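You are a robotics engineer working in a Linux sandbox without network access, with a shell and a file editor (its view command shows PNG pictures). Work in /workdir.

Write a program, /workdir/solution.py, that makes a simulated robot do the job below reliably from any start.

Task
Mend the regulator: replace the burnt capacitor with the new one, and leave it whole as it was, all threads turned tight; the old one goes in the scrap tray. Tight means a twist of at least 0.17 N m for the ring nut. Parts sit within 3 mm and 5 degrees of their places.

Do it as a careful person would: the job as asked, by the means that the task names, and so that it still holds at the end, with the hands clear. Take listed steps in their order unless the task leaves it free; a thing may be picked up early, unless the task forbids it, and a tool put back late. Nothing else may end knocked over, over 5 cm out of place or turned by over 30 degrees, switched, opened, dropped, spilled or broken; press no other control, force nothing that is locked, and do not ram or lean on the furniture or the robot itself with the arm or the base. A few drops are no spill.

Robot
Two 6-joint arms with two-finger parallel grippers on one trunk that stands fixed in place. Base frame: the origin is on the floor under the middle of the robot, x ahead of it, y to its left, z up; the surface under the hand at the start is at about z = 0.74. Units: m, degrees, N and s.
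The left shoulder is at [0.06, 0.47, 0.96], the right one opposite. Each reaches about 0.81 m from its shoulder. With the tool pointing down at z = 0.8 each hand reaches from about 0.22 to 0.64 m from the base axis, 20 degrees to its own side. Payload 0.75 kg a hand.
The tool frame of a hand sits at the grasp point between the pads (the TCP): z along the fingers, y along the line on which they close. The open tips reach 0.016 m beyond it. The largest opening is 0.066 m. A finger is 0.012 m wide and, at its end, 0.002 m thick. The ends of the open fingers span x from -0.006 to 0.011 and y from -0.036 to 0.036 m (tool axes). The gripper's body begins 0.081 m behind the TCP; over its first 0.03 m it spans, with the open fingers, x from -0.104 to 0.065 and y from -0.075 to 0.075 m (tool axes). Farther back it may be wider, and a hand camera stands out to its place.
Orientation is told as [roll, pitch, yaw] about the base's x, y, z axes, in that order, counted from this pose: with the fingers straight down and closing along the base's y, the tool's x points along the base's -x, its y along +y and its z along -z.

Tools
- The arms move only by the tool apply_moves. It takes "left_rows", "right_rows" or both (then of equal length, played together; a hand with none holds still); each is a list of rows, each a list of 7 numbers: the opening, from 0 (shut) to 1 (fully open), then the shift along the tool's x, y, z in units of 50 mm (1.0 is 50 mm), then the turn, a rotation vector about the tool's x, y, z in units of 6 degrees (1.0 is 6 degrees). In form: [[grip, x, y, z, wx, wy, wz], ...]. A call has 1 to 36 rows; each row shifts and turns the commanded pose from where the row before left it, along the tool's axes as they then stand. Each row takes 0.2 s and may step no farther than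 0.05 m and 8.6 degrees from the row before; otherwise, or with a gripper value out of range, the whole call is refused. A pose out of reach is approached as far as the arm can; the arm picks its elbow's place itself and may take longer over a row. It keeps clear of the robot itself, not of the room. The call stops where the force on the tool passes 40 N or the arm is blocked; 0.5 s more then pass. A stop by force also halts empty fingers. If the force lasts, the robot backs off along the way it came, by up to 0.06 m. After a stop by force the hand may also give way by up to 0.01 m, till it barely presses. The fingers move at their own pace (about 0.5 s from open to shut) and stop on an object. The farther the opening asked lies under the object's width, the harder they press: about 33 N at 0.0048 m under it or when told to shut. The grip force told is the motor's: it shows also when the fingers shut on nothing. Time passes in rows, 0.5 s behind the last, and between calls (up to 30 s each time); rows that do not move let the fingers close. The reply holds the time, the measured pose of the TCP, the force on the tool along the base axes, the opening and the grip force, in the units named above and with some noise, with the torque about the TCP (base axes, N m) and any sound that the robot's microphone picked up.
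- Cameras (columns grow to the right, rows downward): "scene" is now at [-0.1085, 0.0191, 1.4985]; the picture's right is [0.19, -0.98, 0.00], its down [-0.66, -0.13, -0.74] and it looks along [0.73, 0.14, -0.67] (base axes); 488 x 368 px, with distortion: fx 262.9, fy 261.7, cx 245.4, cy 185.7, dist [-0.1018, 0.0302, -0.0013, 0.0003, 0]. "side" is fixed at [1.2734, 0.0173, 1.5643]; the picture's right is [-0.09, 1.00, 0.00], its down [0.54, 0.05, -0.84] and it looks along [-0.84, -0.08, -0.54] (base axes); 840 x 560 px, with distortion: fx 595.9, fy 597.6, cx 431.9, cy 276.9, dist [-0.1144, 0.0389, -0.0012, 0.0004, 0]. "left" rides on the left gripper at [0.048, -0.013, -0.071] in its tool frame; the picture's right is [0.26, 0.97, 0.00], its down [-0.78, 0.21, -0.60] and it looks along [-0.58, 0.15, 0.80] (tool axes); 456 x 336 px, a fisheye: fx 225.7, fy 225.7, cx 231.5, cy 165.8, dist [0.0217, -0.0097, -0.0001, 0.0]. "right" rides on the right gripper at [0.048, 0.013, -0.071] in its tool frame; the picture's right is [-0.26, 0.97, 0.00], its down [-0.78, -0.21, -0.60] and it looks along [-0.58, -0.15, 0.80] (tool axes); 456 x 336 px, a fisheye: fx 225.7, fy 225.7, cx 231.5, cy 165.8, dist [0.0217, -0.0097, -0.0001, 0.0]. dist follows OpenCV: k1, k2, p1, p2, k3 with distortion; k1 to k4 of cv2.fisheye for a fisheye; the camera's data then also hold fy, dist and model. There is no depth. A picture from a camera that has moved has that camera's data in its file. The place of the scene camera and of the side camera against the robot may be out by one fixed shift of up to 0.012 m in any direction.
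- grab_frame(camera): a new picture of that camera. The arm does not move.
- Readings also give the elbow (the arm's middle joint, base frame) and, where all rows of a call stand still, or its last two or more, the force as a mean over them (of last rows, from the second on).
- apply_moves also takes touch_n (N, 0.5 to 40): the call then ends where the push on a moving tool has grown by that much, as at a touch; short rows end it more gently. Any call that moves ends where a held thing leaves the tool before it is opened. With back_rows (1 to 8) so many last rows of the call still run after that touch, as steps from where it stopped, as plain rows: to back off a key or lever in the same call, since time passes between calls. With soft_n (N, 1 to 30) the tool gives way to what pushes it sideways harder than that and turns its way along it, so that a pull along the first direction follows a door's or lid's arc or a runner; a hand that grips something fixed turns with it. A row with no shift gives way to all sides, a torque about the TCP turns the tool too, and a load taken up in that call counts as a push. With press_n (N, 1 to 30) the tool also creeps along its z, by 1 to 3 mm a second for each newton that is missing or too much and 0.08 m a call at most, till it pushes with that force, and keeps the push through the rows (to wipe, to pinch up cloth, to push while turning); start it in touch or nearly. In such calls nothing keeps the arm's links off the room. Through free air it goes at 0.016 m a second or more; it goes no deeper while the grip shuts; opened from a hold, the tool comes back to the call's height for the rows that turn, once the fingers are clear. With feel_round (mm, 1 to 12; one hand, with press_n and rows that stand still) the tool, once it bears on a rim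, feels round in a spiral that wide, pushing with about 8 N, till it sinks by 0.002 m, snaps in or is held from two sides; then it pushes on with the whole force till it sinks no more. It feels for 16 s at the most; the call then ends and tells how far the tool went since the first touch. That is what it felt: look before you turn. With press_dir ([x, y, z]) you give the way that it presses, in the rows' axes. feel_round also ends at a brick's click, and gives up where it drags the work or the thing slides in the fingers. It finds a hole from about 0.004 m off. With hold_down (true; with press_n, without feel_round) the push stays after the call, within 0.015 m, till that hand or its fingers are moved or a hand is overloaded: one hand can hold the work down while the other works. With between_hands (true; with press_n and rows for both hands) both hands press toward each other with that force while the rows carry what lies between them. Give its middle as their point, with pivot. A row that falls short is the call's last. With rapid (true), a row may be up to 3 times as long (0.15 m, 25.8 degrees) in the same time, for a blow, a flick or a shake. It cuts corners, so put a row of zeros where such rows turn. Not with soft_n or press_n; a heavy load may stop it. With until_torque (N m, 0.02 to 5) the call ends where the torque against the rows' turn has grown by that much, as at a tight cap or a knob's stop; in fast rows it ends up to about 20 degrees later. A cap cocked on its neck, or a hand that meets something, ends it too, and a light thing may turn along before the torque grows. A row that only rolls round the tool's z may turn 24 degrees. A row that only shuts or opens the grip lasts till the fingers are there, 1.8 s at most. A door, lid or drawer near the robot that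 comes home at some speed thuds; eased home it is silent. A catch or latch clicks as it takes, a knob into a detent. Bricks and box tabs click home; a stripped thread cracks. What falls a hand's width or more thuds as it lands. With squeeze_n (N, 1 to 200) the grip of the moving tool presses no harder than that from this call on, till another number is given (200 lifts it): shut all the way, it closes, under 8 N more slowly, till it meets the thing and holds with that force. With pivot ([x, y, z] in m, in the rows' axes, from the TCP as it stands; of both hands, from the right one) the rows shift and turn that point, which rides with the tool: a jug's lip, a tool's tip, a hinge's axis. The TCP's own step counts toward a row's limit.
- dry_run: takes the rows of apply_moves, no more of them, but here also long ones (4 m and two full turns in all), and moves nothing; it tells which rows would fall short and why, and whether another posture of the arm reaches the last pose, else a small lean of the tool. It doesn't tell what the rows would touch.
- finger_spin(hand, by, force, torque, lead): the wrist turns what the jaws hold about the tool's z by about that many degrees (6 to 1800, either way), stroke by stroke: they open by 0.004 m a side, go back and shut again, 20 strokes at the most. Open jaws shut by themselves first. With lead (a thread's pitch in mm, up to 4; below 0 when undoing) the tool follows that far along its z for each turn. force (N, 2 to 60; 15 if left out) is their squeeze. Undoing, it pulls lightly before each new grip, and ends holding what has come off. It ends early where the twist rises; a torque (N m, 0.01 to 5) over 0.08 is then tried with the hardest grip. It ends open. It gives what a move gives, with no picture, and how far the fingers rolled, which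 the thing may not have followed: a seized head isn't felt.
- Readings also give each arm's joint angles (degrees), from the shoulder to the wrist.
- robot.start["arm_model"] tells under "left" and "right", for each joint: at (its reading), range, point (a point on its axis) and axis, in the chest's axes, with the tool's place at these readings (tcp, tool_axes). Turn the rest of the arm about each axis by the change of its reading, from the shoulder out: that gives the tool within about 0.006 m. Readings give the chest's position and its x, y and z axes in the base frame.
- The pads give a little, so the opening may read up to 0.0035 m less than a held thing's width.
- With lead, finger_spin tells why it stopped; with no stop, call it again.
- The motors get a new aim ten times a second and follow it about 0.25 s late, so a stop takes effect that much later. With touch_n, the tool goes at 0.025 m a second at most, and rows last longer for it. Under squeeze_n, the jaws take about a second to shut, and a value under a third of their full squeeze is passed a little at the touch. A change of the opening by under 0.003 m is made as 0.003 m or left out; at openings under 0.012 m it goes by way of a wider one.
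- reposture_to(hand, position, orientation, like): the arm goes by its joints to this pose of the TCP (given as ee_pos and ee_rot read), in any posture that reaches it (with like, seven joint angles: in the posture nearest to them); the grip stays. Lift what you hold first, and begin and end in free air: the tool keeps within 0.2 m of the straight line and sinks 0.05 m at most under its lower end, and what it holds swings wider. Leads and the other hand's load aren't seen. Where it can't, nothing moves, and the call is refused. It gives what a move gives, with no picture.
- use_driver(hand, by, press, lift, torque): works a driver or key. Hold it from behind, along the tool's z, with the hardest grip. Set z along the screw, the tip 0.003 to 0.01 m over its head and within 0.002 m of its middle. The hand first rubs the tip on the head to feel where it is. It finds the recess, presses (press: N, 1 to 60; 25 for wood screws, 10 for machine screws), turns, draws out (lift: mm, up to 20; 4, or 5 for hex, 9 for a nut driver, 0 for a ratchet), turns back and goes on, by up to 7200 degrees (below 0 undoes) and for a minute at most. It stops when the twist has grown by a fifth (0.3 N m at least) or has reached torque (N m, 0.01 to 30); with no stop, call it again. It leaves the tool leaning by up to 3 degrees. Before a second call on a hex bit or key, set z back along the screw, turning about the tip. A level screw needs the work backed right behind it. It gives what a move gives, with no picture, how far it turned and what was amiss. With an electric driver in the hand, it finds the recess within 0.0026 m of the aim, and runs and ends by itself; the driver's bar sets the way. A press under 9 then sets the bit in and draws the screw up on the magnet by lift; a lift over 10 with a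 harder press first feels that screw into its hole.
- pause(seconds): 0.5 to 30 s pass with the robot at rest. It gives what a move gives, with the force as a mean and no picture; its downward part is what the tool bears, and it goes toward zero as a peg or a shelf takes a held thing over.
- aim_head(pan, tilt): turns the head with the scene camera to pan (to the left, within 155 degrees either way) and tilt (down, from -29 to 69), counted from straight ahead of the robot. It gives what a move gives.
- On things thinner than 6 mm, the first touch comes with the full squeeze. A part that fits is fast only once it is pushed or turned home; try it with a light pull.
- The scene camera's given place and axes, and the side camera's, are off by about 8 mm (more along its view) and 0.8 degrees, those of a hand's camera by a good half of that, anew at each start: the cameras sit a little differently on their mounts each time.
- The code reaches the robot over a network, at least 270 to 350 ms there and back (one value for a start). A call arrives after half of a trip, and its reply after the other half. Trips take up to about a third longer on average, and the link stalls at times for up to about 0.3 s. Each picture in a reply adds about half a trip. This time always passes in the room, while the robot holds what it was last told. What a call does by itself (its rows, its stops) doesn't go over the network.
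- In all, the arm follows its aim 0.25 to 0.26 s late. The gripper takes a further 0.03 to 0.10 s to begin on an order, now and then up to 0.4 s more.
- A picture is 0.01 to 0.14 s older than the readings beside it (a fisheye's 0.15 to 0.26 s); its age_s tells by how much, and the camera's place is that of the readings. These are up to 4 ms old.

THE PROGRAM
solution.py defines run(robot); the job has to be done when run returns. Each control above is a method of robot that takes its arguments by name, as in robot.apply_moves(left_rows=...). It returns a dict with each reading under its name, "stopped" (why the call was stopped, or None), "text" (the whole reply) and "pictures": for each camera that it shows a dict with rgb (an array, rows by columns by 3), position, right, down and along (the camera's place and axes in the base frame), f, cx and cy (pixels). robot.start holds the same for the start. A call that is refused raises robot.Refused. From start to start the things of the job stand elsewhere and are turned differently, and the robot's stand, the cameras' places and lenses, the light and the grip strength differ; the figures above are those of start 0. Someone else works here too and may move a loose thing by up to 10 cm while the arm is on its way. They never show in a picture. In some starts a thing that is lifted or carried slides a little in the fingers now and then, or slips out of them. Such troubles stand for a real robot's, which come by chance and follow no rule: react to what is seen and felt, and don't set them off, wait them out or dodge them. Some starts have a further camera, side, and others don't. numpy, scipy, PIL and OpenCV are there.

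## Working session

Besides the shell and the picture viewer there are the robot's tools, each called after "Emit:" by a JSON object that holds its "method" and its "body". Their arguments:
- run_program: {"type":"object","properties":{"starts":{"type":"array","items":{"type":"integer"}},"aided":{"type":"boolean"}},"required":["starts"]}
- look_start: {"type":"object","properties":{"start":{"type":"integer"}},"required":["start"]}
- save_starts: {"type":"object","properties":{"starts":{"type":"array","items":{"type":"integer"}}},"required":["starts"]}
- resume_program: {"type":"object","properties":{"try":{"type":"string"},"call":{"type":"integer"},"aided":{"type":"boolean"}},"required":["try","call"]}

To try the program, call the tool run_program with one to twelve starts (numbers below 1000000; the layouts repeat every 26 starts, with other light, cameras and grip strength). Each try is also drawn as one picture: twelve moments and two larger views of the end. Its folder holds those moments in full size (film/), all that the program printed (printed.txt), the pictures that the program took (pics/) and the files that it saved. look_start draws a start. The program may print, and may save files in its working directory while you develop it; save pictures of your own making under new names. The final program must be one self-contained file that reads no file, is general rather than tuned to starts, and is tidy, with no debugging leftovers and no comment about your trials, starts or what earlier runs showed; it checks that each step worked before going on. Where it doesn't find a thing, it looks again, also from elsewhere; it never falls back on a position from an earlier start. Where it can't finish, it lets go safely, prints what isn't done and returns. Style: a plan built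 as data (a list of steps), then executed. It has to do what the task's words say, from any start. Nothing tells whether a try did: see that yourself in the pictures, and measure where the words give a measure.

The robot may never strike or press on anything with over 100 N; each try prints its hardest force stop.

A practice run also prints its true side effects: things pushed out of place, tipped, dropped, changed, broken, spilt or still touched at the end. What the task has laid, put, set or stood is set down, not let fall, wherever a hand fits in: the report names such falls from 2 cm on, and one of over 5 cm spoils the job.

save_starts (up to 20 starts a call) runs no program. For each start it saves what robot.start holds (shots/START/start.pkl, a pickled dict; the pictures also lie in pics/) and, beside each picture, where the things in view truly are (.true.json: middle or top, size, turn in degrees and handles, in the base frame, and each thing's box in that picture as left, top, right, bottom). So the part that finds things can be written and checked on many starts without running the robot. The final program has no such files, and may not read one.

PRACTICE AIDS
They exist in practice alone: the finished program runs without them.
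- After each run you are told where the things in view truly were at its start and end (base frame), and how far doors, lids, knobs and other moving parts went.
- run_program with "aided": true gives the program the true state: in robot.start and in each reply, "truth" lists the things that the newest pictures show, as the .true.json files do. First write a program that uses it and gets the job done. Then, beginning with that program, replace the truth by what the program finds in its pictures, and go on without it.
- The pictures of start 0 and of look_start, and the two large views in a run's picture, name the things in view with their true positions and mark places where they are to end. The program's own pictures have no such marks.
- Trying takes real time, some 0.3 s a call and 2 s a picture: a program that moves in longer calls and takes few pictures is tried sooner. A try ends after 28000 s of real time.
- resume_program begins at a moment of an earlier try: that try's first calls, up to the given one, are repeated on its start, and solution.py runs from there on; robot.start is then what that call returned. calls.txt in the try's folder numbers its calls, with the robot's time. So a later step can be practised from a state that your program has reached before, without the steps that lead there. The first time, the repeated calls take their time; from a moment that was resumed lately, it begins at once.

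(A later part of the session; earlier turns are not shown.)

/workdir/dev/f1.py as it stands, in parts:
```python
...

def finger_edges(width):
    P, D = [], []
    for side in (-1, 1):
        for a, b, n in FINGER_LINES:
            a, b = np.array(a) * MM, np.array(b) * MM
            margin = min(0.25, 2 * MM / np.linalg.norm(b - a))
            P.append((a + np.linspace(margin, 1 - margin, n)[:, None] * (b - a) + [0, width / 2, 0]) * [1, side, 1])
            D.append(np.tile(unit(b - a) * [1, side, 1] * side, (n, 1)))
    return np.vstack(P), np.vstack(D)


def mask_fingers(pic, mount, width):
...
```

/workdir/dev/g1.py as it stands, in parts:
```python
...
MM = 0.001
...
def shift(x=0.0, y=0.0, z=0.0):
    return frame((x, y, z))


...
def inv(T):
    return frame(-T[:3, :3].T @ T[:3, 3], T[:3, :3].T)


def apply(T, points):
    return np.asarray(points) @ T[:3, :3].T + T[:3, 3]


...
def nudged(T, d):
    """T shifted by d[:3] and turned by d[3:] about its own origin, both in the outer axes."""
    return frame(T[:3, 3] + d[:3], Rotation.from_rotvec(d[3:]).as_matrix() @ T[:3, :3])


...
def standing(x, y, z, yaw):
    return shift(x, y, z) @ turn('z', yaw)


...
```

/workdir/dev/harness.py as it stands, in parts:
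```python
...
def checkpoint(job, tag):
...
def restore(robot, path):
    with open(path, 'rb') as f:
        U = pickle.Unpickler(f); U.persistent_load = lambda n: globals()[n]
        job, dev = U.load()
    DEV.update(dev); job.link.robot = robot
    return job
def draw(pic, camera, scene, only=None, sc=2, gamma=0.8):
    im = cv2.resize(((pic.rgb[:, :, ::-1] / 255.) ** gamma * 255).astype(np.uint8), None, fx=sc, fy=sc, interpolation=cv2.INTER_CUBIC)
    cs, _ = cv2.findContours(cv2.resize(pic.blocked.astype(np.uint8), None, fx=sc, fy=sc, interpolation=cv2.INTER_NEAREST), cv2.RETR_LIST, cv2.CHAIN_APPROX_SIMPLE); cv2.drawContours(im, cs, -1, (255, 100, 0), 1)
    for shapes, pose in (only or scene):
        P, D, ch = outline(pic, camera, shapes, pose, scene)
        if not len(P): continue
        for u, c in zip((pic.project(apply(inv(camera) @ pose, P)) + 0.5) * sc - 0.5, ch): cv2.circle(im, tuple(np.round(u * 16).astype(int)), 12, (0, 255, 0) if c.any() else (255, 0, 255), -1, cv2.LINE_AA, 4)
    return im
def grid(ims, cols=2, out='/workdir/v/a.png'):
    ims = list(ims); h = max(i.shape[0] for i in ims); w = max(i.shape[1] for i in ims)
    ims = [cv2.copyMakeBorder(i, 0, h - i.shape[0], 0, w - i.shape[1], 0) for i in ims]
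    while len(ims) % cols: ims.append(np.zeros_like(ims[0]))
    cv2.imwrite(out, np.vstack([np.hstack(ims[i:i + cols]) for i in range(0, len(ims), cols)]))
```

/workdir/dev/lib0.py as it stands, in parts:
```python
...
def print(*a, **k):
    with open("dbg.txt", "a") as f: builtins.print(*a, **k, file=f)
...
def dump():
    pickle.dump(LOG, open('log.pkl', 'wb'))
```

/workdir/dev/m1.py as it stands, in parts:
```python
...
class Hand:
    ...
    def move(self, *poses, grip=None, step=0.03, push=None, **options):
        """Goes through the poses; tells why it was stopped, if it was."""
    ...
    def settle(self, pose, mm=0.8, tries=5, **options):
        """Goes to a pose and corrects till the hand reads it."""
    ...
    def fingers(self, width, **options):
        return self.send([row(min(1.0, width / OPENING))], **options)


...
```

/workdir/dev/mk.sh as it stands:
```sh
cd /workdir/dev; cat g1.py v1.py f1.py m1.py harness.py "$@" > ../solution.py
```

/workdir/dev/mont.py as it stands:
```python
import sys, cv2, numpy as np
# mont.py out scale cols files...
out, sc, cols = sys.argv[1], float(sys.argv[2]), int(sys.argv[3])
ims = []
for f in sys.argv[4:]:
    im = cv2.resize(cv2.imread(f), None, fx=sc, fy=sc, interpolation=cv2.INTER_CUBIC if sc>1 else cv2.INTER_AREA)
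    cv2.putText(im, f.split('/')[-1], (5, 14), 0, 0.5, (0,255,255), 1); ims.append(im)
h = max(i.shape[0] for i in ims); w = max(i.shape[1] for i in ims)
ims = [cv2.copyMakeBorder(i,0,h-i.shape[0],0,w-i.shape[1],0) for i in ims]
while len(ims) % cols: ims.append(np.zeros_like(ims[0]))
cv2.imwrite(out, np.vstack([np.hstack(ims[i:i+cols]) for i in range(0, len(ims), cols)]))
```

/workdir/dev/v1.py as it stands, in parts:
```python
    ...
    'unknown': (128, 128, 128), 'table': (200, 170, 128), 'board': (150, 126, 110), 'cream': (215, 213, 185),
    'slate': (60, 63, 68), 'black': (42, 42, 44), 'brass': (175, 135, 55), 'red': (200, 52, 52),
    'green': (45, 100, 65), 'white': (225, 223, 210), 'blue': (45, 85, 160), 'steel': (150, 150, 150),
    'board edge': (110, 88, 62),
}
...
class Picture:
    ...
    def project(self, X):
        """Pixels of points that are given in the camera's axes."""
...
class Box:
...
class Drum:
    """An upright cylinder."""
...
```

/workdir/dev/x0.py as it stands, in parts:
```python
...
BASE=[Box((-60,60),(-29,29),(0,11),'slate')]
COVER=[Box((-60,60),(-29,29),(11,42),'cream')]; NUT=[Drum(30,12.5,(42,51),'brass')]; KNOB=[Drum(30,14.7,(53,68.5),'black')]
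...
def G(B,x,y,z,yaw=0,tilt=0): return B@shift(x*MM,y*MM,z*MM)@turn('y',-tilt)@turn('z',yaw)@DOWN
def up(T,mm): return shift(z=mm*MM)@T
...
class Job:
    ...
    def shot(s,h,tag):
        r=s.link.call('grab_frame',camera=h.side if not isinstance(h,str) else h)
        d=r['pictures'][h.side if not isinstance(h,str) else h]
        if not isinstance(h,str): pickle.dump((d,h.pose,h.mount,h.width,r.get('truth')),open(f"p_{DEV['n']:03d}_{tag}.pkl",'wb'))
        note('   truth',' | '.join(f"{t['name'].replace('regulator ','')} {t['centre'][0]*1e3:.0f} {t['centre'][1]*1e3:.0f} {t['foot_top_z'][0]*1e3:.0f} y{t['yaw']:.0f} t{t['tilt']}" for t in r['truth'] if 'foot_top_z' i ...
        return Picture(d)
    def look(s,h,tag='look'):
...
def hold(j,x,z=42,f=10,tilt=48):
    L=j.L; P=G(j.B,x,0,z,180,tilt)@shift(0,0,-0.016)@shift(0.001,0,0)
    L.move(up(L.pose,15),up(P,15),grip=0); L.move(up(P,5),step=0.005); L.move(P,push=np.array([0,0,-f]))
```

```bash
cd /workdir/runs/013_start0; head -14 dbg.txt | cut -c1-150 | sed 's/new capacitor 427 75 766 y-90 t0 |//'; grep -E "truth|heard|STOP|check" dbg.txt | sed 's/new capacitor 427 75 766 y-90 t0 |//; s/speed knob.*| base/base/' | cut -c1-160;  python3 ../../dev/mont.py ../../v/a.png 1.0 3 $(ls pics/*t.png | awk 'NR%5==0')
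```

```text
#70 apply_ t=122.4 R1 [320.5 -53.  799.4][  0.   -0.1 -90.1] F[2.1 2.3 6.5] T[-29  27  -1] w23.7 g33   
#71 apply_ t=125.0 R9 [319.4 -50.9 799.8][-0.2 -0.1 89.5] F[-0.6 -2.1  4.2] T[33 18 -6] w23.7 g33   
#72 apply_ t=126.0 R1 [319.1 -51.6 798.9][-0.2  0.  90.2] F[1.5 2.  4.2] T[-24  16  -2] w35.9 g0   
#73 apply_ t=128.6 R9 [321.3 -55.9 797.9][  0.1  -0.6 -89.4] F[2.4 1.2 3.9] T[-7 12  8] w35.9 g1   
#74 grab_f t=None camera=left  
   truth cover 319 -23 751 y-91 t0 |  ring nut 319 -53 783 y90 t0 | speed knob 277 -174 740 y-91 t0 | base 319 -23 7
#75 apply_ t=130.7 R4 [320.4 -50.5 800.9][  0.1   0.3 -90.5] F[ 2.2  2.3 -7.2] T[-26  -1   4] w35.9 g0   
#76 apply_ t=132.3 R4 [319.1 -52.  801.5][ -0.3  -0.1 -90.3] F[ 2.6  5.2 -5.4] T[30 -9 -9] w35.9 g0   
#77 apply_ t=133.5 R1 [319.1 -52.1 801.6][ -0.2  -0.2 -90.3] F[ 8.3 12.5  0.2] T[-22  22  -1] w23.7 g33   
#78 apply_ t=136.2 R9 [319.1 -52.4 802. ][ 0.2  0.1 89.1] F[ 6.9 12.  -0.1] T[-15  45  -4] w23.7 g33   
#79 apply_ t=137.4 R1 [319.1 -52.6 801.9][ 0.1  0.1 89.9] F[ 7.8 11.3 -5. ] T[-25  27  -6] w35.9 g0   
#80 apply_ t=140.1 R9 [319.  -52.6 802. ][ -0.1  -0.2 -89.8] F[ 0.8  0.9 -2.5] T[-6 14 -7] w35.9 g0   
#81 grab_f t=None camera=left  
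   truth cover 319 -23 751 y-91 t0 |  ring nut 319 -53 783 y-91 t0 | speed knob 277 -174 740 y-91 t0 | base 319 -23 
   truth cover 319 -23 751 y-91 t0 |  ring nut 319 -53 783 y90 t0 | base 319 -23 740 y-91 t0
   truth cover 319 -23 751 y-91 t0 |  ring nut 319 -53 783 y-91 t0 | base 319 -23 740 y-91 t0
   truth cover 322 -21 751 y-88 t0 |  ring nut 323 -51 784 y89 t0 | base 322 -21 740 y-88 t0
   truth cover 317 -23 751 y-93 t0 |  ring nut 316 -53 785 y-94 t0 | base 317 -23 740 y-93 t0
   truth cover 319 -23 751 y-90 t0 |  ring nut 319 -53 786 y85 t0 | base 319 -23 740 y-90 t0
   truth cover 320 -22 751 y-90 t0 |  ring nut 321 -52 786 y-96 t0 | base 320 -22 740 y-90 t0
   truth cover 320 -22 751 y-90 t0 |  ring nut 320 -52 787 y81 t0 | base 320 -22 740 y-90 t0
   truth cover 319 -23 751 y-91 t0 |  ring nut 318 -53 788 y-101 t0 | base 319 -23 740 y-91 t0
   truth cover 320 -23 751 y-90 t0 |  ring nut 321 -53 789 y78 t0 | base 320 -23 740 y-90 t0
   truth cover 320 -23 751 y-90 t0 |  ring nut 320 -53 789 y-104 t0 | base 320 -23 740 y-90 t0
   truth cover 320 -22 751 y-90 t0 |  ring nut 319 -52 790 y75 t0 | base 320 -22 740 y-90 t0
   truth cover 318 -24 751 y-92 t0 |  ring nut 317 -54 791 y-105 t0 | base 318 -24 740 y-92 t0
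   truth cover 324 -22 751 y-87 t0 |  ring nut 325 -51 791 y75 t0 | base 324 -22 740 y-87 t0
   truth cover 320 -22 751 y-89 t0 |  ring nut 320 -52 791 y-104 t0 | base 320 -22 740 y-89 t0
== checkpoint 160 spun
```

View /workdir/v/a.png

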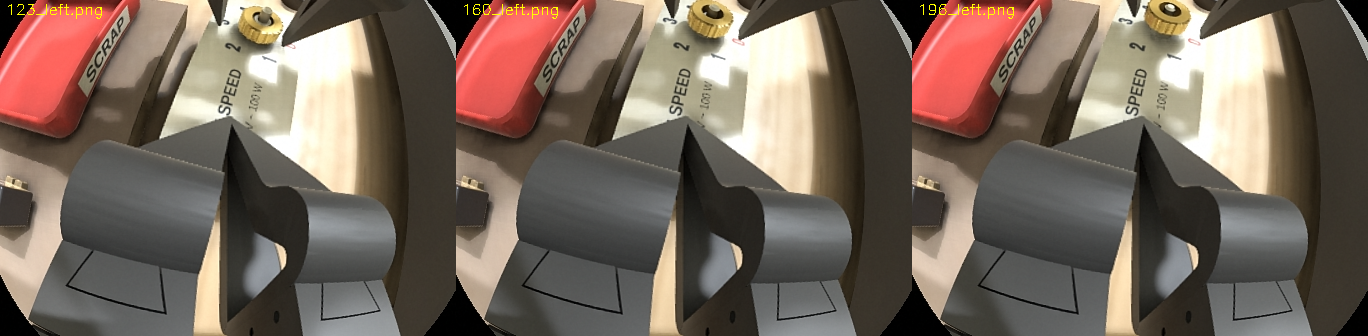

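```bash
cd /workdir/dev; cat > x1.py <<'E'
def run(robot):
    j=restore(robot,'/workdir/runs/013_start0/ck_160_spun.pkl'); L,R=j.L,j.R
    R.fingers(0); T=R.pose; R.move(up(T,30),step=0.005); j.shot(R,'nutheld'); j.shot(L,'nutoff')
    P=G(standing(.28,-.22,.74,-90),0,0,18)
    R.move(up(P,90),up(P,10)); R.move(up(P,-3),step=0.004); R.fingers(0.045); R.move(up(P,40)); j.shot(R,'nutdown'); R.move(up(P,90))
    L.move(up(L.pose,30),G(j.B,-110,0,130,180,40),grip=1)
    j.reg=BASE+COVER+[Drum(30,3,(51,62),'white')]
    R.move(G(j.B,0,0,100,0,0),grip=1); j.look(R); R.settle(G(j.B,0,0,70,0,0),1.5); j.look(R)
    R.settle(G(j.B,0,0,42,0,0),1.2,step=0.01); R.fingers(0); checkpoint(j,'covergrip')
    T=R.pose; R.move(up(T,5),step=0.003); j.shot(L,'c5'); R.move(up(T,70),step=0.006); j.shot(L,'c70'); j.shot(R,'c70')
    P=G(standing(.36,-.26,.74,-90),0,0,31)
    R.move(up(P,80),up(P,10)); R.move(up(P,-3),step=0.004); R.fingers(1); R.move(up(P,90)); j.shot(R,'coverdown')
    checkpoint(j,'open')
    j.reg=BASE
    for x,z,yaw,tilt in ((-10,110,180,10),(-10,70,180,10),(-30,70,180,45),(0,70,90,0),(0,70,180,-20)):
        L.move(G(j.B,x,0,z,yaw,tilt)); j.look(L,'in')
E
sh mk.sh x0.py x1.py
```

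```text
(no output)
```

Emit:
{"method": "resume_program", "body": {"try": "013_start0", "call": 160, "aided": true}}

```text
start 0: the program ran to its end; ended at 345 s after 44 calls; force stops 0; side effects: regulator base was pushed out of place; burnt capacitor is still touched; picture: runs/014_start0/film.png
truly, at the start (base frame, m): regulator cover middle [0.442, 0.215, 0.79], turned -90.0 degrees; new capacitor middle [0.427, 0.075, 0.781], turned -90.0 degrees; ring nut middle [0.442, 0.185, 0.81], turned -90.0 degrees; speed knob middle [0.442, 0.185, 0.825], turned -90.0 degrees; scrap tray top [0.442, -0.02, 0.768], turned -90.0 degrees; scrap tray middle [0.442, -0.02, 0.776], turned -90.0 degrees; regulator base middle [0.442, 0.215, 0.795], turned -90.0 degrees; brown job board middle [0.527, 0.215, 0.755], turned -90.0 degrees
truly, at the end (base frame, m): regulator cover middle [0.362, -0.258, 0.755], turned -90.0 degrees; new capacitor middle [0.427, 0.075, 0.781], turned -90.0 degrees; ring nut middle [0.277, -0.225, 0.744], turned -103.0 degrees; speed knob middle [0.277, -0.174, 0.748], turned -91.0 degrees; burnt capacitor middle [0.317, 0.007, 0.761], turned -88.0 degrees; scrap tray top [0.442, -0.02, 0.768], turned -90.0 degrees; regulator base middle [0.318, -0.015, 0.771], turned -88.0 degrees; scrap tray middle [0.442, -0.02, 0.776], turned -90.0 degrees; brown job board middle [0.527, 0.215, 0.755], turned -90.0 degrees; blue work shorts middle [0.69, -0.297, 0.744], its own corners (two of the hem, then the upper outer ends) [[0.454, -0.113, 0.742], [0.453, -0.124, 0.748], [0.931, -0.242, 0.747], [0.931, -0.238, 0.738]], the middle of its top edge [0.93, -0.437, 0.74], 53% lying open
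```

```bash
cd /workdir/runs/014_start0; grep -E "truth|heard|STOP|check|look" dbg.txt | sed 's/new capacitor 427 75 766 y-90 t0 |//; s/speed knob[^|]*|//' | cut -c1-200;  python3 ../../dev/mont.py ../../v/a.png 1.0 3 $(ls pics/*t.png | tail -14 | sed -n '1,3p;6,14p')
```

```text
   truth cover 320 -23 751 y-90 t0 |  ring nut 320 -52 822 y-102 t0 |  base 319 -23 740 y-90 t0
   truth cover 320 -23 751 y-90 t0 |  ring nut 320 -52 822 y-102 t0 |  base 319 -23 740 y-90 t0
   truth cover 320 -23 751 y-90 t0 |  ring nut 277 -225 740 y-103 t0 |  base 319 -23 740 y-90 t0
   truth cover 320 -23 751 y-90 t0 |  ring nut 277 -225 740 y-103 t0 |  base 319 -23 740 y-90 t0
   look right true-read [ 1.7 -4.3 -0.9 -2.1  1.2 -2.8] scores [5. 6.] tool in B [ 1.  -1.5 95. ][ 0.1 -0.3  0.2]
   truth cover 320 -23 751 y-90 t0 |  ring nut 277 -225 740 y-103 t0 |  base 319 -23 740 y-90 t0
   look right true-read [ 1.6 -5.1 -0.7 -1.6  1.1 -2.9] scores [5. 5.] tool in B [ 0.2 -0.9 70.8][ 0.2  0.7 -0.1]
== checkpoint 184 covergrip
   truth cover 322 -21 763 y-90 t1 |  ring nut 277 -225 740 y-103 t0 |  base 321 -22 740 y-90 t0
   truth cover 320 -24 816 y-90 t0 |  ring nut 277 -225 740 y-103 t0 |  base 321 -22 740 y-90 t0
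   truth cover 320 -23 816 y-90 t0 |  ring nut 277 -225 740 y-103 t0 |  base 321 -22 740 y-90 t0
   truth cover 362 -258 740 y-90 t0 |  ring nut 277 -225 740 y-103 t0 |  base 321 -22 740 y-90 t0
== checkpoint 194 open
   truth cover 362 -258 740 y-90 t0 |  ring nut 277 -225 740 y-103 t0 |  burnt capacitor 321 0 746 y-90 t0 | base 321 -22 740 y-90 t0
   look left true-read [ 7.2 -7.4  7.6 -2.  -4.3  1.8] scores [2. 2.] tool in B [ -3.6  -6.  112. ][  -0.3   11.2 -179. ]
   truth cover 362 -258 740 y-90 t0 |  ring nut 277 -225 740 y-103 t0 |  burnt capacitor 321 0 746 y-90 t0 | base 321 -22 740 y-90 t0
   look left true-read [ 5.2 -8.1  6.4 -2.1 -3.9  1.6] scores [2. 1.] tool in B [-10.5  -3.4  65.4][   0.6    9.5 -179.7]
   truth cover 362 -258 740 y-90 t0 |  ring nut 277 -225 740 y-103 t0 |  burnt capacitor 321 0 746 y-90 t0 | base 321 -22 740 y-90 t0
   look left true-read [-2.7 10.4  3.6  1.9 -1.4  0.6] scores [6. 4.] tool in B [-35.1  -2.7  76.1][  0.4  46.1 178.8]
   truth cover 362 -258 740 y-90 t0 |  ring nut 277 -225 740 y-103 t0 |  burnt capacitor 321 0 746 y-90 t0 | base 321 -22 740 y-90 t0
   look left true-read [ 6.4 -3.  12.5 -1.8 -3.1  0.1] scores [2. 1.] tool in B [ 3.5  3.  72.2][-1.1 -0.6 89.9]
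   truth cover 362 -258 740 y-90 t0 |  ring nut 277 -225 740 y-103 t0 |  burnt capacitor 317 7 745 y-88 t0 | base 318 -15 740 y-88 t0
   look left true-read [ 7.9 -5.   9.4 -3.6 -3.2  0.9] scores [2. 0.] tool in B [-12.1  -5.7  63.7][  0.4 -17.5 175. ]
```

View /workdir/v/a.png

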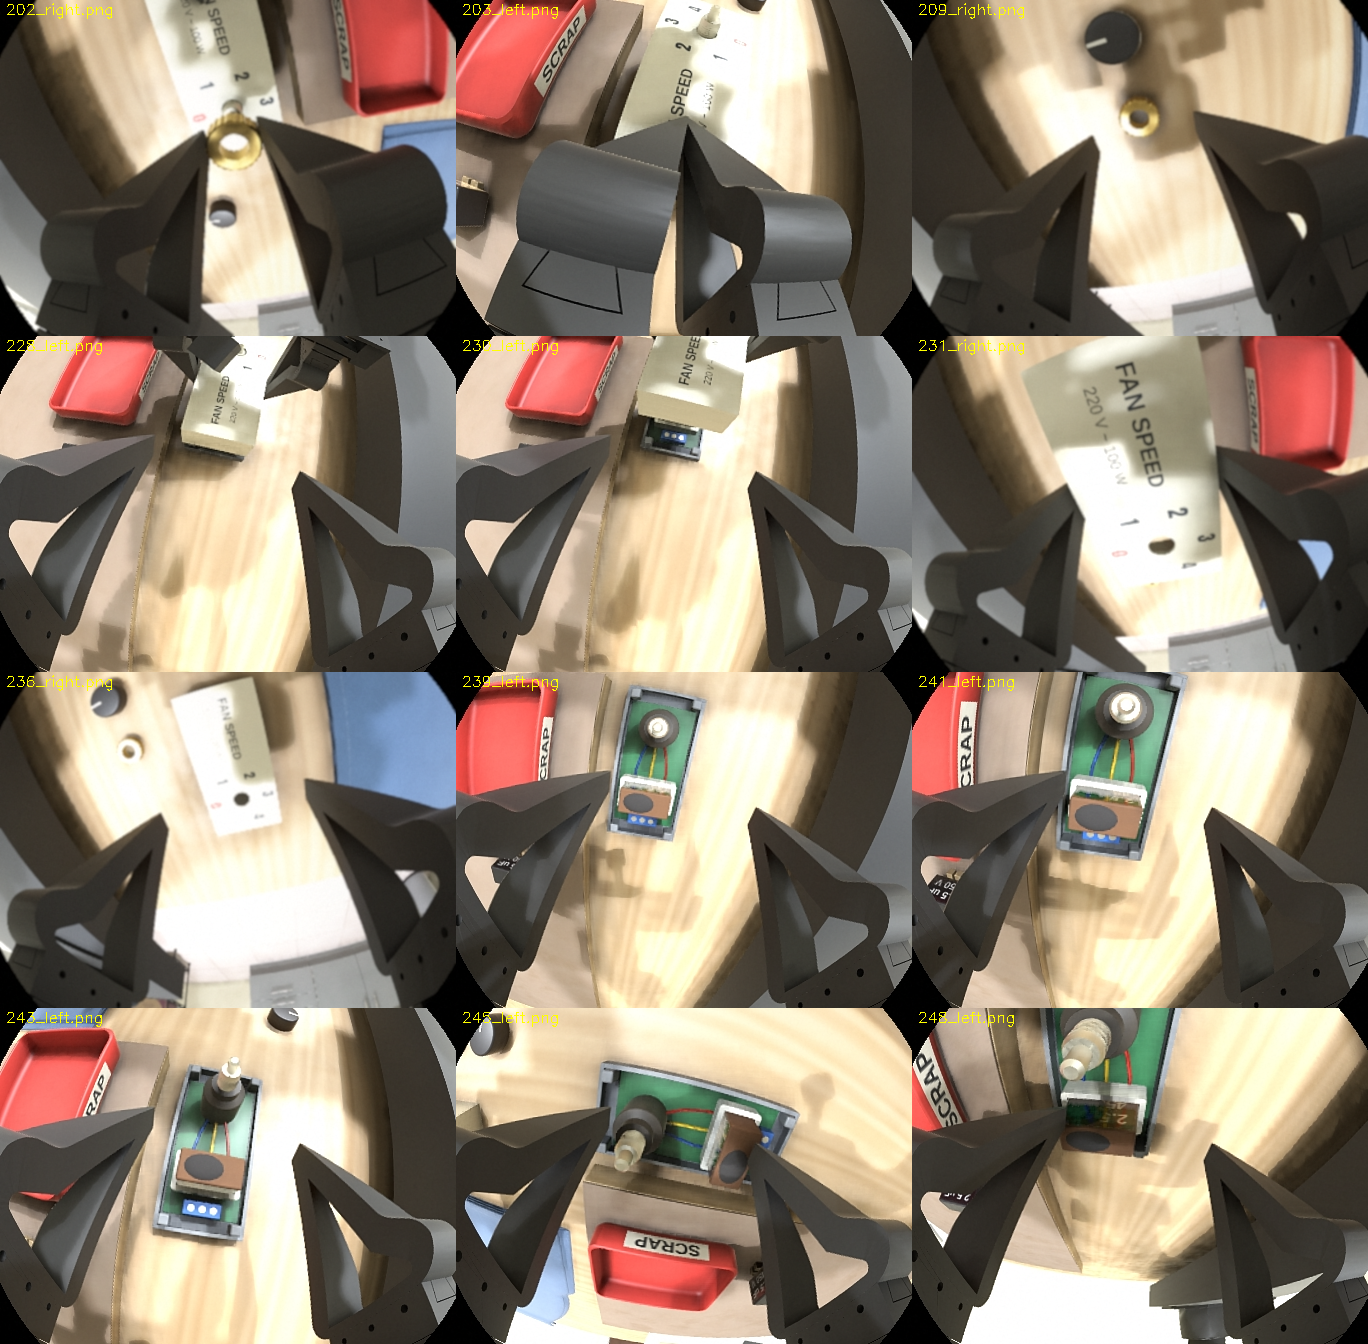

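```bash
cd /workdir/runs/014_start0; ls p_*; python3 - <<'E'
import pickle,cv2,numpy as np,glob
fs=sorted(glob.glob('p_*_in.pkl')); ims=[]
for f,(x,y) in zip(fs[1:],((205,95),(210,135),(225,115),(200,80))):
    d,pose,mount,w,tr=pickle.load(open(f,'rb'))
    M=np.array([[3.3,0,350-x*3.3],[0,3.3,350-y*3.3]])
    ims.append(cv2.warpAffine(((np.asarray(d['rgb'])[:,:,::-1]/255.)**0.8*255).astype(np.uint8),M,(700,700),flags=cv2.INTER_CUBIC))
cv2.imwrite('/workdir/v/a.png',np.vstack([np.hstack(ims[:2]),np.hstack(ims[2:])]))
for t in pickle.load(open(fs[0],'rb'))[4]: print(t)
E
```

```text
p_163_nutheld.pkl
p_164_nutoff.pkl
p_169_nutdown.pkl
p_173_look.pkl
p_178_look.pkl
p_186_c5.pkl
p_188_c70.pkl
p_189_c70.pkl
p_194_coverdown.pkl
p_196_in.pkl
p_198_in.pkl
p_200_in.pkl
p_202_in.pkl
p_204_in.pkl
{'name': 'regulator cover', 'centre': [0.362, -0.258, 0.755], 'size': [0.12, 0.058, 0.031], 'yaw': -90.0, 'tilt': 0, 'foot_top_z': [0.74, 0.771]}
{'name': 'new capacitor', 'centre': [0.427, 0.075, 0.781], 'size': [0.018, 0.036, 0.031], 'yaw': -90.0, 'tilt': 0, 'foot_top_z': [0.766, 0.797]}
{'name': 'ring nut', 'centre': [0.277, -0.225, 0.744], 'size': [0.025, 0.025, 0.009], 'yaw': -103.0, 'tilt': 0, 'foot_top_z': [0.74, 0.749]}
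{'name': 'speed knob', 'centre': [0.277, -0.174, 0.748], 'size': [0.03, 0.03, 0.016], 'yaw': -91.0, 'tilt': 0, 'foot_top_z': [0.74, 0.756]}
{'name': 'burnt capacitor', 'centre': [0.321, 0.0, 0.761], 'size': [0.018, 0.036, 0.031], 'yaw': -90.0, 'tilt': 0, 'foot_top_z': [0.746, 0.777]}
{'name': 'scrap tray', 'top': [0.442, -0.02, 0.768], 'size': [0.104, 0.084], 'yaw': -90.0}
{'name': 'regulator base', 'centre': [0.321, -0.022, 0.771], 'size': [0.12, 0.058, 0.062], 'yaw': -90.0, 'tilt': 0, 'foot_top_z': [0.74, 0.802]}
{'name': 'scrap tray', 'centre': [0.442, -0.02, 0.776], 'size': [0.11, 0.09, 0.025], 'yaw': -90.0, 'tilt': 0, 'foot_top_z': [0.764, 0.789]}
{'name': 'brown job board', 'centre': [0.527, 0.215, 0.755], 'size': [0.6, 0.32, 0.031], 'yaw': -90.0, 'tilt': 0, 'foot_top_z': [0.74, 0.771]}
{'name': 'blue work shorts', 'centre': [0.69, -0.297, 0.744], 'corners': [[0.454, -0.405, 0.742], [0.93, -0.437, 0.74], [0.931, -0.238, 0.738], [0.454, -0.113, 0.742]], 'top_z': 0.753, 'own_corners': [[0.454, -0.113, 0.742], [0.453, -0.124, 0.748], [0.931, -0.242, 0.747], [0.931, -0.238, 0.738]], 'lies_open': 0.53, 'neck': [0.93, -0.437, 0.74]}
```

View /workdir/v/a.png

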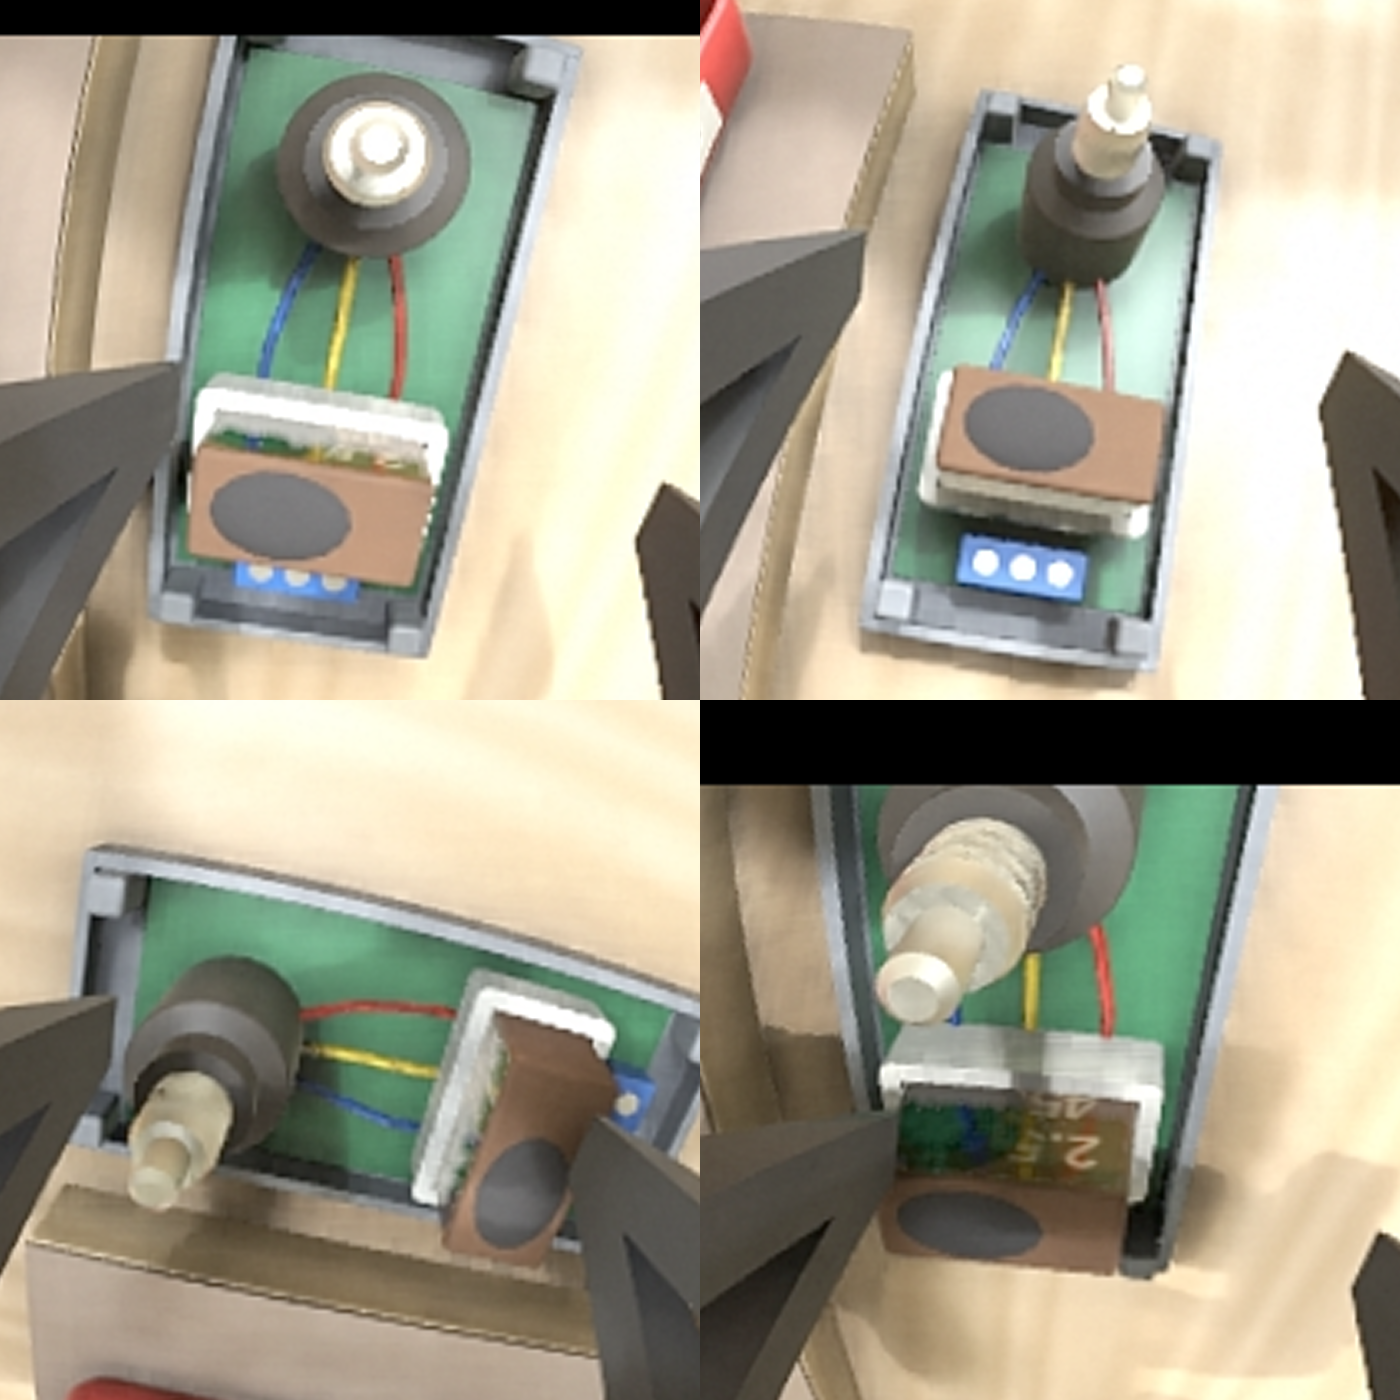

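```bash
cd /workdir/dev; cat > t11.py <<'E'
for f in ('g1','v1','f1','m1','harness'): exec(open(f+'.py').read())
import glob
from scipy.optimize import least_squares
fs=sorted(glob.glob('../runs/014_start0/p_*_in.pkl'))[1:]
cen=((205,95),(210,135),(225,115),(200,80)); org=((0,0),(700,0),(0,700),(700,700))
pics=[];cams=[]
B=standing(.321,-.022,.74,-90)
for f in fs:
    d,pose,mount,w,tr=pickle.load(open(f,'rb')); pics.append(Picture(d)); cams.append(inv(B)@pose@mount)
def px(i,p): return (np.array(p)-org[i]-350)/3.3+cen[i]
K={(60,29,11):{1:(984,91),2:None},(60,-29,11):{0:(582,47),1:(1222,138),2:(88,851)},(-60,29,11):{0:(150,619),1:(862,626)},(-60,-29,11):{0:(428,657),1:(1157,668)},
(-13,18,37):{0:(195,445),1:(953,365),2:(443,1249),3:(882,1178)},(-13,-18,37):{0:(434,479),1:(1167,400),2:(511,1060),3:(1134,1184)},(-31,18,37):{0:(188,553),1:(936,473),2:(538,1266),3:(884,1257)},(-31,-18,37):{0:(411,585),1:(1154,503),2:(616,1088),3:(1124,1274)},
(30,0,62):{0:(378,148),1:(1130,73),2:(151,1188),3:(914,995)}}
U={'sock x+ y- top':{0:(449,415),2:(478,983),3:(1166,1068)},'sock x+ y+ top':{0:(194,390),2:(411,1200),3:(879,1064),1:(938,368)},'sock x- y- top':{1:(1146,538),2:(618,1022),3:(1148,1204)},
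'sock x+ y- bot':{2:(470,966),3:(1164,1040),0:(438,398)},
'term x+ y-':{1:(1091,552),2:(655,1080)},'term x- y-':{1:(1083,597),0:(359,598)},'term x- y+':{1:(956,582),0:(234,587)},'screw-':{0:(334,580),1:(1060,574),2:(626,1105)},
'post ++in':{0:(520,82),1:(1185,162),2:(121,910)},'post -+':{0:(183,620),1:(904,618)},'post --':{0:(417,652),1:(1147,655)},'bush top':{0:(377,153),1:(1118,107),2:(171,1152),3:(952,931)},
'pcb x+ y-':{0:(536,102),2:(151,879)},'pcb x- y+':{1:(888,577),0:(172,578)},'pcb x+ y+':{0:(247,49),1:(983,146)}}
def cam(i,x): return nudged(cams[i],x[6*i:6*i+6])
def res(x):
    r=[]
    for P,o in K.items():
        for i,p in o.items():
            if p: r+=list(pics[i].project(apply(inv(cam(i,x)),np.array(P)*MM))-px(i,p))
    for n,(k,o) in enumerate(U.items()):
        for i,p in o.items(): r+=list(pics[i].project(apply(inv(cam(i,x)),x[24+3*n:27+3*n]))-px(i,p))
    return np.array(r)
s=least_squares(res,np.zeros(24+3*len(U)),loss='soft_l1',x_scale=0.01); print(np.abs(s.fun).mean(),np.abs(s.fun).max())
for n,k in enumerate(U): print(k,s.x[24+3*n:27+3*n]*1000)
pickle.dump([(fs[i],cam(i,s.x)) for i in range(4)],open('cams014.pkl','wb'))
E
python3 t11.py
```

```text
0.5674731420304714 8.048569170202995
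sock x+ y- top [ -8.9 -21.3  14. ]
sock x+ y+ top [-9.7 22.6 17. ]
sock x- y- top [-34.9 -21.7  17.3]
sock x+ y- bot [ -9.  -20.8   5.2]
term x+ y- [-40.3 -12.3  18.1]
term x- y- [-47.7 -12.2  13. ]
term x- y+ [-48.6  12.2  14.2]
screw- [-43.7  -6.7  14.6]
post ++in [ 50.9 -20.3  12.7]
post -+ [-56.8  21.1  15.7]
post -- [-57.1 -25.6  15.2]
bush top [30.4 -0.2 52.4]
pcb x+ y- [ 49.1 -24.9   7. ]
pcb x- y+ [-49.9  25.1  11.8]
pcb x+ y+ [49.4 25.7  2.5]
```

```bash
cd /workdir/dev; cat > t12.py <<'E'
for f in ('g1','v1','f1','m1','harness'): exec(open(f+'.py').read())
FINGER_HULLS = [
    [(-0.9, 0, 16), (8.7, 0, 16.2), (8.7, 2.1, 16.3), (-26, 7, -54), (-26, 22, -54), (15.5, 3.2, -17), (15.5, 16, -17), (15.5, 7, -54), (15.5, 22, -54)],
    [(16 + 9.5 * np.cos(a), y, -36 + 9.5 * np.sin(a)) for a in np.arange(12) * np.pi / 6 for y in (4, 27)]
    + [(x, y, -66) for x in (-20, 22) for y in (7, 34)],
]
ims=[]
for f in ('009_start0/p_029_look','009_start0/p_006_look','011_start0/p_053_off','014_start0/p_194_coverdown'):
    d,pose,mount,w,tr=pickle.load(open(f'../runs/{f}.pkl','rb')); pic=Picture(d); mask_fingers(pic,mount,w)
    ims.append(draw(pic,pose@mount,[],sc=1.5))
grid(ims)
E
python3 t12.py
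```

```text
(no output)
```

View /workdir/v/a.png

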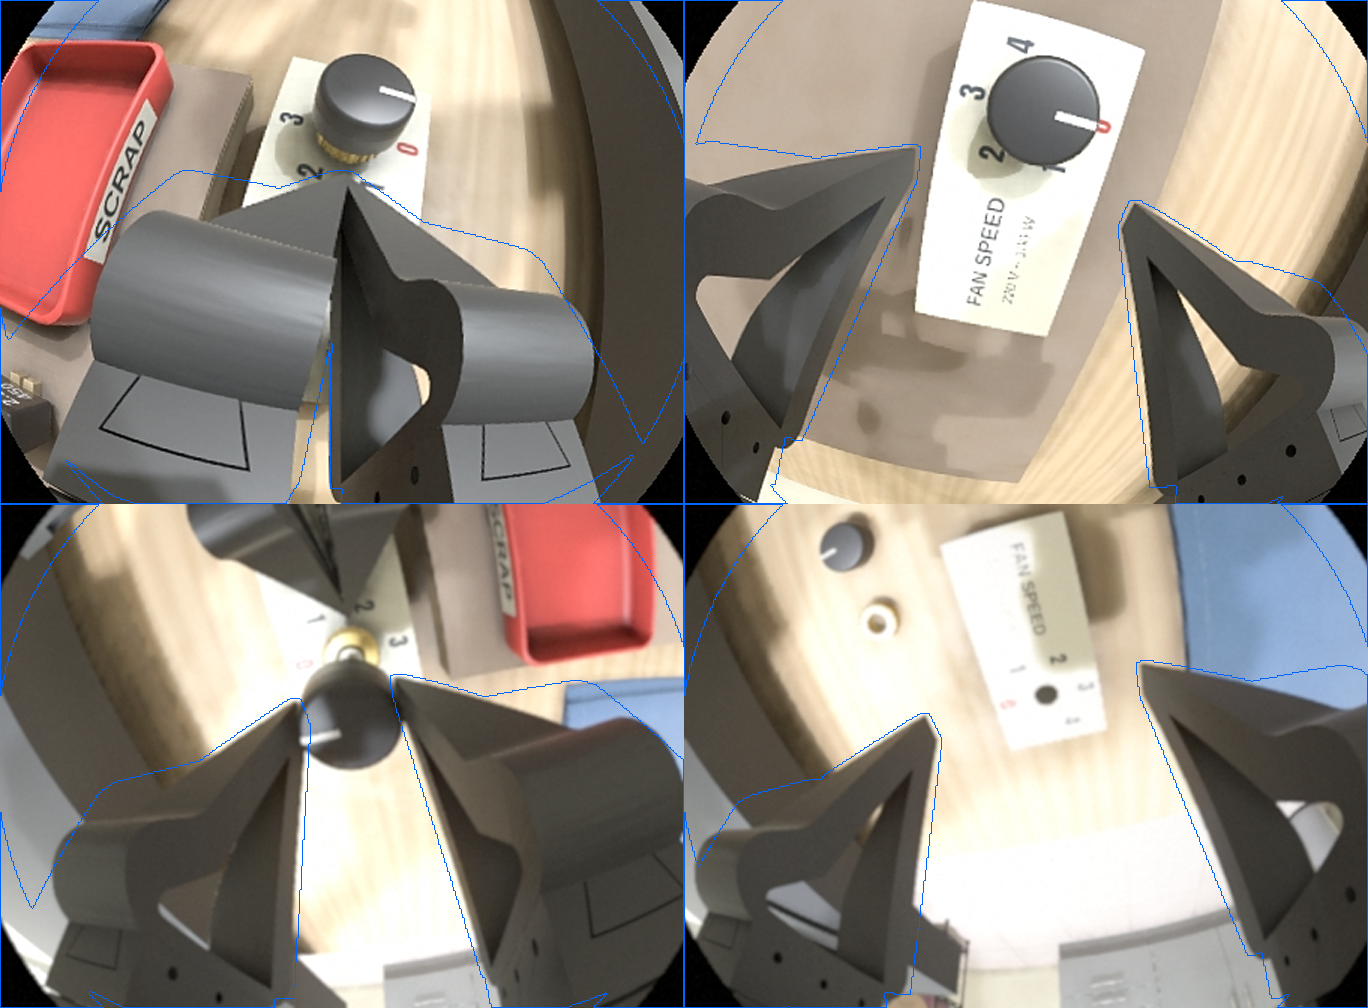

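```bash
cd /workdir/dev; python3 - <<'E'
s=open('f1.py').read()
a=s.index('FINGER_HULLS = ['); b=s.index('def finger_edges')
s=s[:a]+'''FINGER_HULLS = [
    [(-0.9, 0, 16), (8.7, 0, 16.2), (8.7, 2.1, 16.3), (-29, 7, -60), (-29, 22, -60), (15.5, 3.2, -17), (15.5, 16, -17),
     (15.5, 7, -54), (15.5, 20, -54)],
    [(16 + 9 * np.cos(a), y, -39 + 9 * np.sin(a)) for a in np.arange(12) * np.pi / 6 for y in (4, 23.5)]
    + [(x, y, -66) for x in (-20, 22) for y in (7, 25)],
]


'''+s[b:]
open('f1.py','w').write(s)
s=open('v1.py').read()
s=s.replace("'board edge': (110, 88, 62),","'board edge': (110, 88, 62), 'brown': (125, 82, 58),").replace("'slate': (60, 63, 68)","'slate': (80, 84, 92)").replace("'green': (45, 100, 65)","'green': (58, 118, 78)")
open('v1.py','w').write(s)
E
cat >> x0.py <<'E'
RIM=[Box((-60,60),(26.5,29),(0,11),'slate'),Box((-60,60),(-29,-26.5),(0,11),'slate'),Box((-60,-57.5),(-29,29),(0,11),'slate'),Box((57.5,60),(-29,29),(0,11),'slate'),Box((-60,60),(-29,29),(0,2),'slate',0)]
STEM=[Drum(30,6,(38,51),'white'),Drum(30,3,(51,62),'white')]
INNER=[Box((-50,50),(-25,25),(2,5),'green'),Drum(30,14,(5,30),'black'),Drum(30,9.5,(30,38),'black',0),Box((-35,-9),(-22,22),(5,16),'white'),Box((-48,-40),(-12,12),(5,14.5),'blue')]
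OLD=[Box((-31,-13),(-18,18),(13,37),'brown')]
E
cat > x1.py <<'E'
def run(robot):
    j=restore(robot,'/workdir/runs/014_start0/ck_194_open.pkl'); L,R=j.L,j.R
    j.reg=RIM+STEM+INNER+OLD
    L.move(G(j.B,-60,0,90,180,48)); j.look(L,'in'); L.move(G(j.B,-55,0,60,180,48)); j.look(L,'in')
    hold(j,-45,14.5,12); j.shot(L,'hold')
    R.move(G(j.B,20,0,130,0,-35),G(j.B,-10,0,100,0,-35)); j.look(R,'in'); R.settle(G(j.B,-18,0,70,0,-35),1.5); j.look(R,'in')
    P=G(j.B,-22,0,25,0,-35)@shift(-0.004,0,-0.015)
    R.settle(P,1.2,step=0.01,grip=50/66); R.fingers(0); j.shot(R,'capgrip'); checkpoint(j,'capgrip')
    T=R.pose; grasp=inv(j.B@shift(-.022,0,.006))@T
    for f in (2,4,6,8,10,13,16,20):
        R.move(up(T,2),push=np.array([0,0,f]))
        if R.pose[2,3]>T[2,3]+0.005: break
    j.shot(L,'pulled')
    R.move(up(T,50),step=0.01); j.shot(R,'off'); j.shot(L,'off'); checkpoint(j,'capoff')
    P=up(j.tray,4)@grasp
    R.move(up(P,70),up(P,10)); R.move(up(P,-2),step=0.004); R.fingers(0.046); R.move(up(P,70)); j.shot(R,'scrap')
    j.reg=RIM+STEM+INNER
    L.move(up(L.pose,30),G(j.B,-100,0,130,180,48),grip=1)
    checkpoint(j,'scrapped')
    for x,z,yaw,tilt in ((-10,90,0,-35),(-20,50,0,-35),(-20,70,0,0),(-20,80,90,0)):
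        R.move(G(j.B,x,0,z,yaw,tilt),grip=1); j.look(R,'empty')
    R.move(G(j.B,120,0,140,0,0))
    for x,z,yaw,tilt in ((-25,70,180,30),(-22,45,180,30),(-22,60,180,0)):
        L.move(G(j.B,x,0,z,yaw,tilt),grip=1); j.look(L,'empty')
E
sh mk.sh x0.py x1.py
```

```text
(no output)
```

Emit:
{"method": "resume_program", "body": {"try": "014_start0", "call": 194, "aided": true}}

```text
start 0: the program ran to its end; ended at 402 s after 47 calls; force stops 0; side effects: regulator base was pushed out of place; picture: runs/015_start0/film.png
truly, at the start (base frame, m): regulator cover middle [0.442, 0.215, 0.79], turned -90.0 degrees; new capacitor middle [0.427, 0.075, 0.781], turned -90.0 degrees; ring nut middle [0.442, 0.185, 0.81], turned -90.0 degrees; speed knob middle [0.442, 0.185, 0.825], turned -90.0 degrees; scrap tray top [0.442, -0.02, 0.768], turned -90.0 degrees; scrap tray middle [0.442, -0.02, 0.776], turned -90.0 degrees; regulator base middle [0.442, 0.215, 0.795], turned -90.0 degrees; brown job board middle [0.527, 0.215, 0.755], turned -90.0 degrees
truly, at the end (base frame, m): regulator cover middle [0.362, -0.258, 0.755], turned -90.0 degrees; new capacitor middle [0.427, 0.075, 0.781], turned -90.0 degrees; ring nut middle [0.277, -0.225, 0.744], turned -103.0 degrees; speed knob middle [0.277, -0.174, 0.748], turned -91.0 degrees; burnt capacitor middle [0.441, -0.028, 0.777], turned 89.0 degrees; scrap tray top [0.442, -0.02, 0.768], turned -90.0 degrees; regulator base middle [0.308, -0.017, 0.771], turned -85.0 degrees; scrap tray middle [0.442, -0.02, 0.776], turned -90.0 degrees; brown job board middle [0.527, 0.215, 0.755], turned -90.0 degrees; blue work shorts middle [0.69, -0.297, 0.744], its own corners (two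 of the hem, then the upper outer ends) [[0.454, -0.113, 0.742], [0.453, -0.124, 0.748], [0.931, -0.242, 0.747], [0.931, -0.238, 0.738]], the middle of its top edge [0.93, -0.437, 0.74], 53% lying open
```

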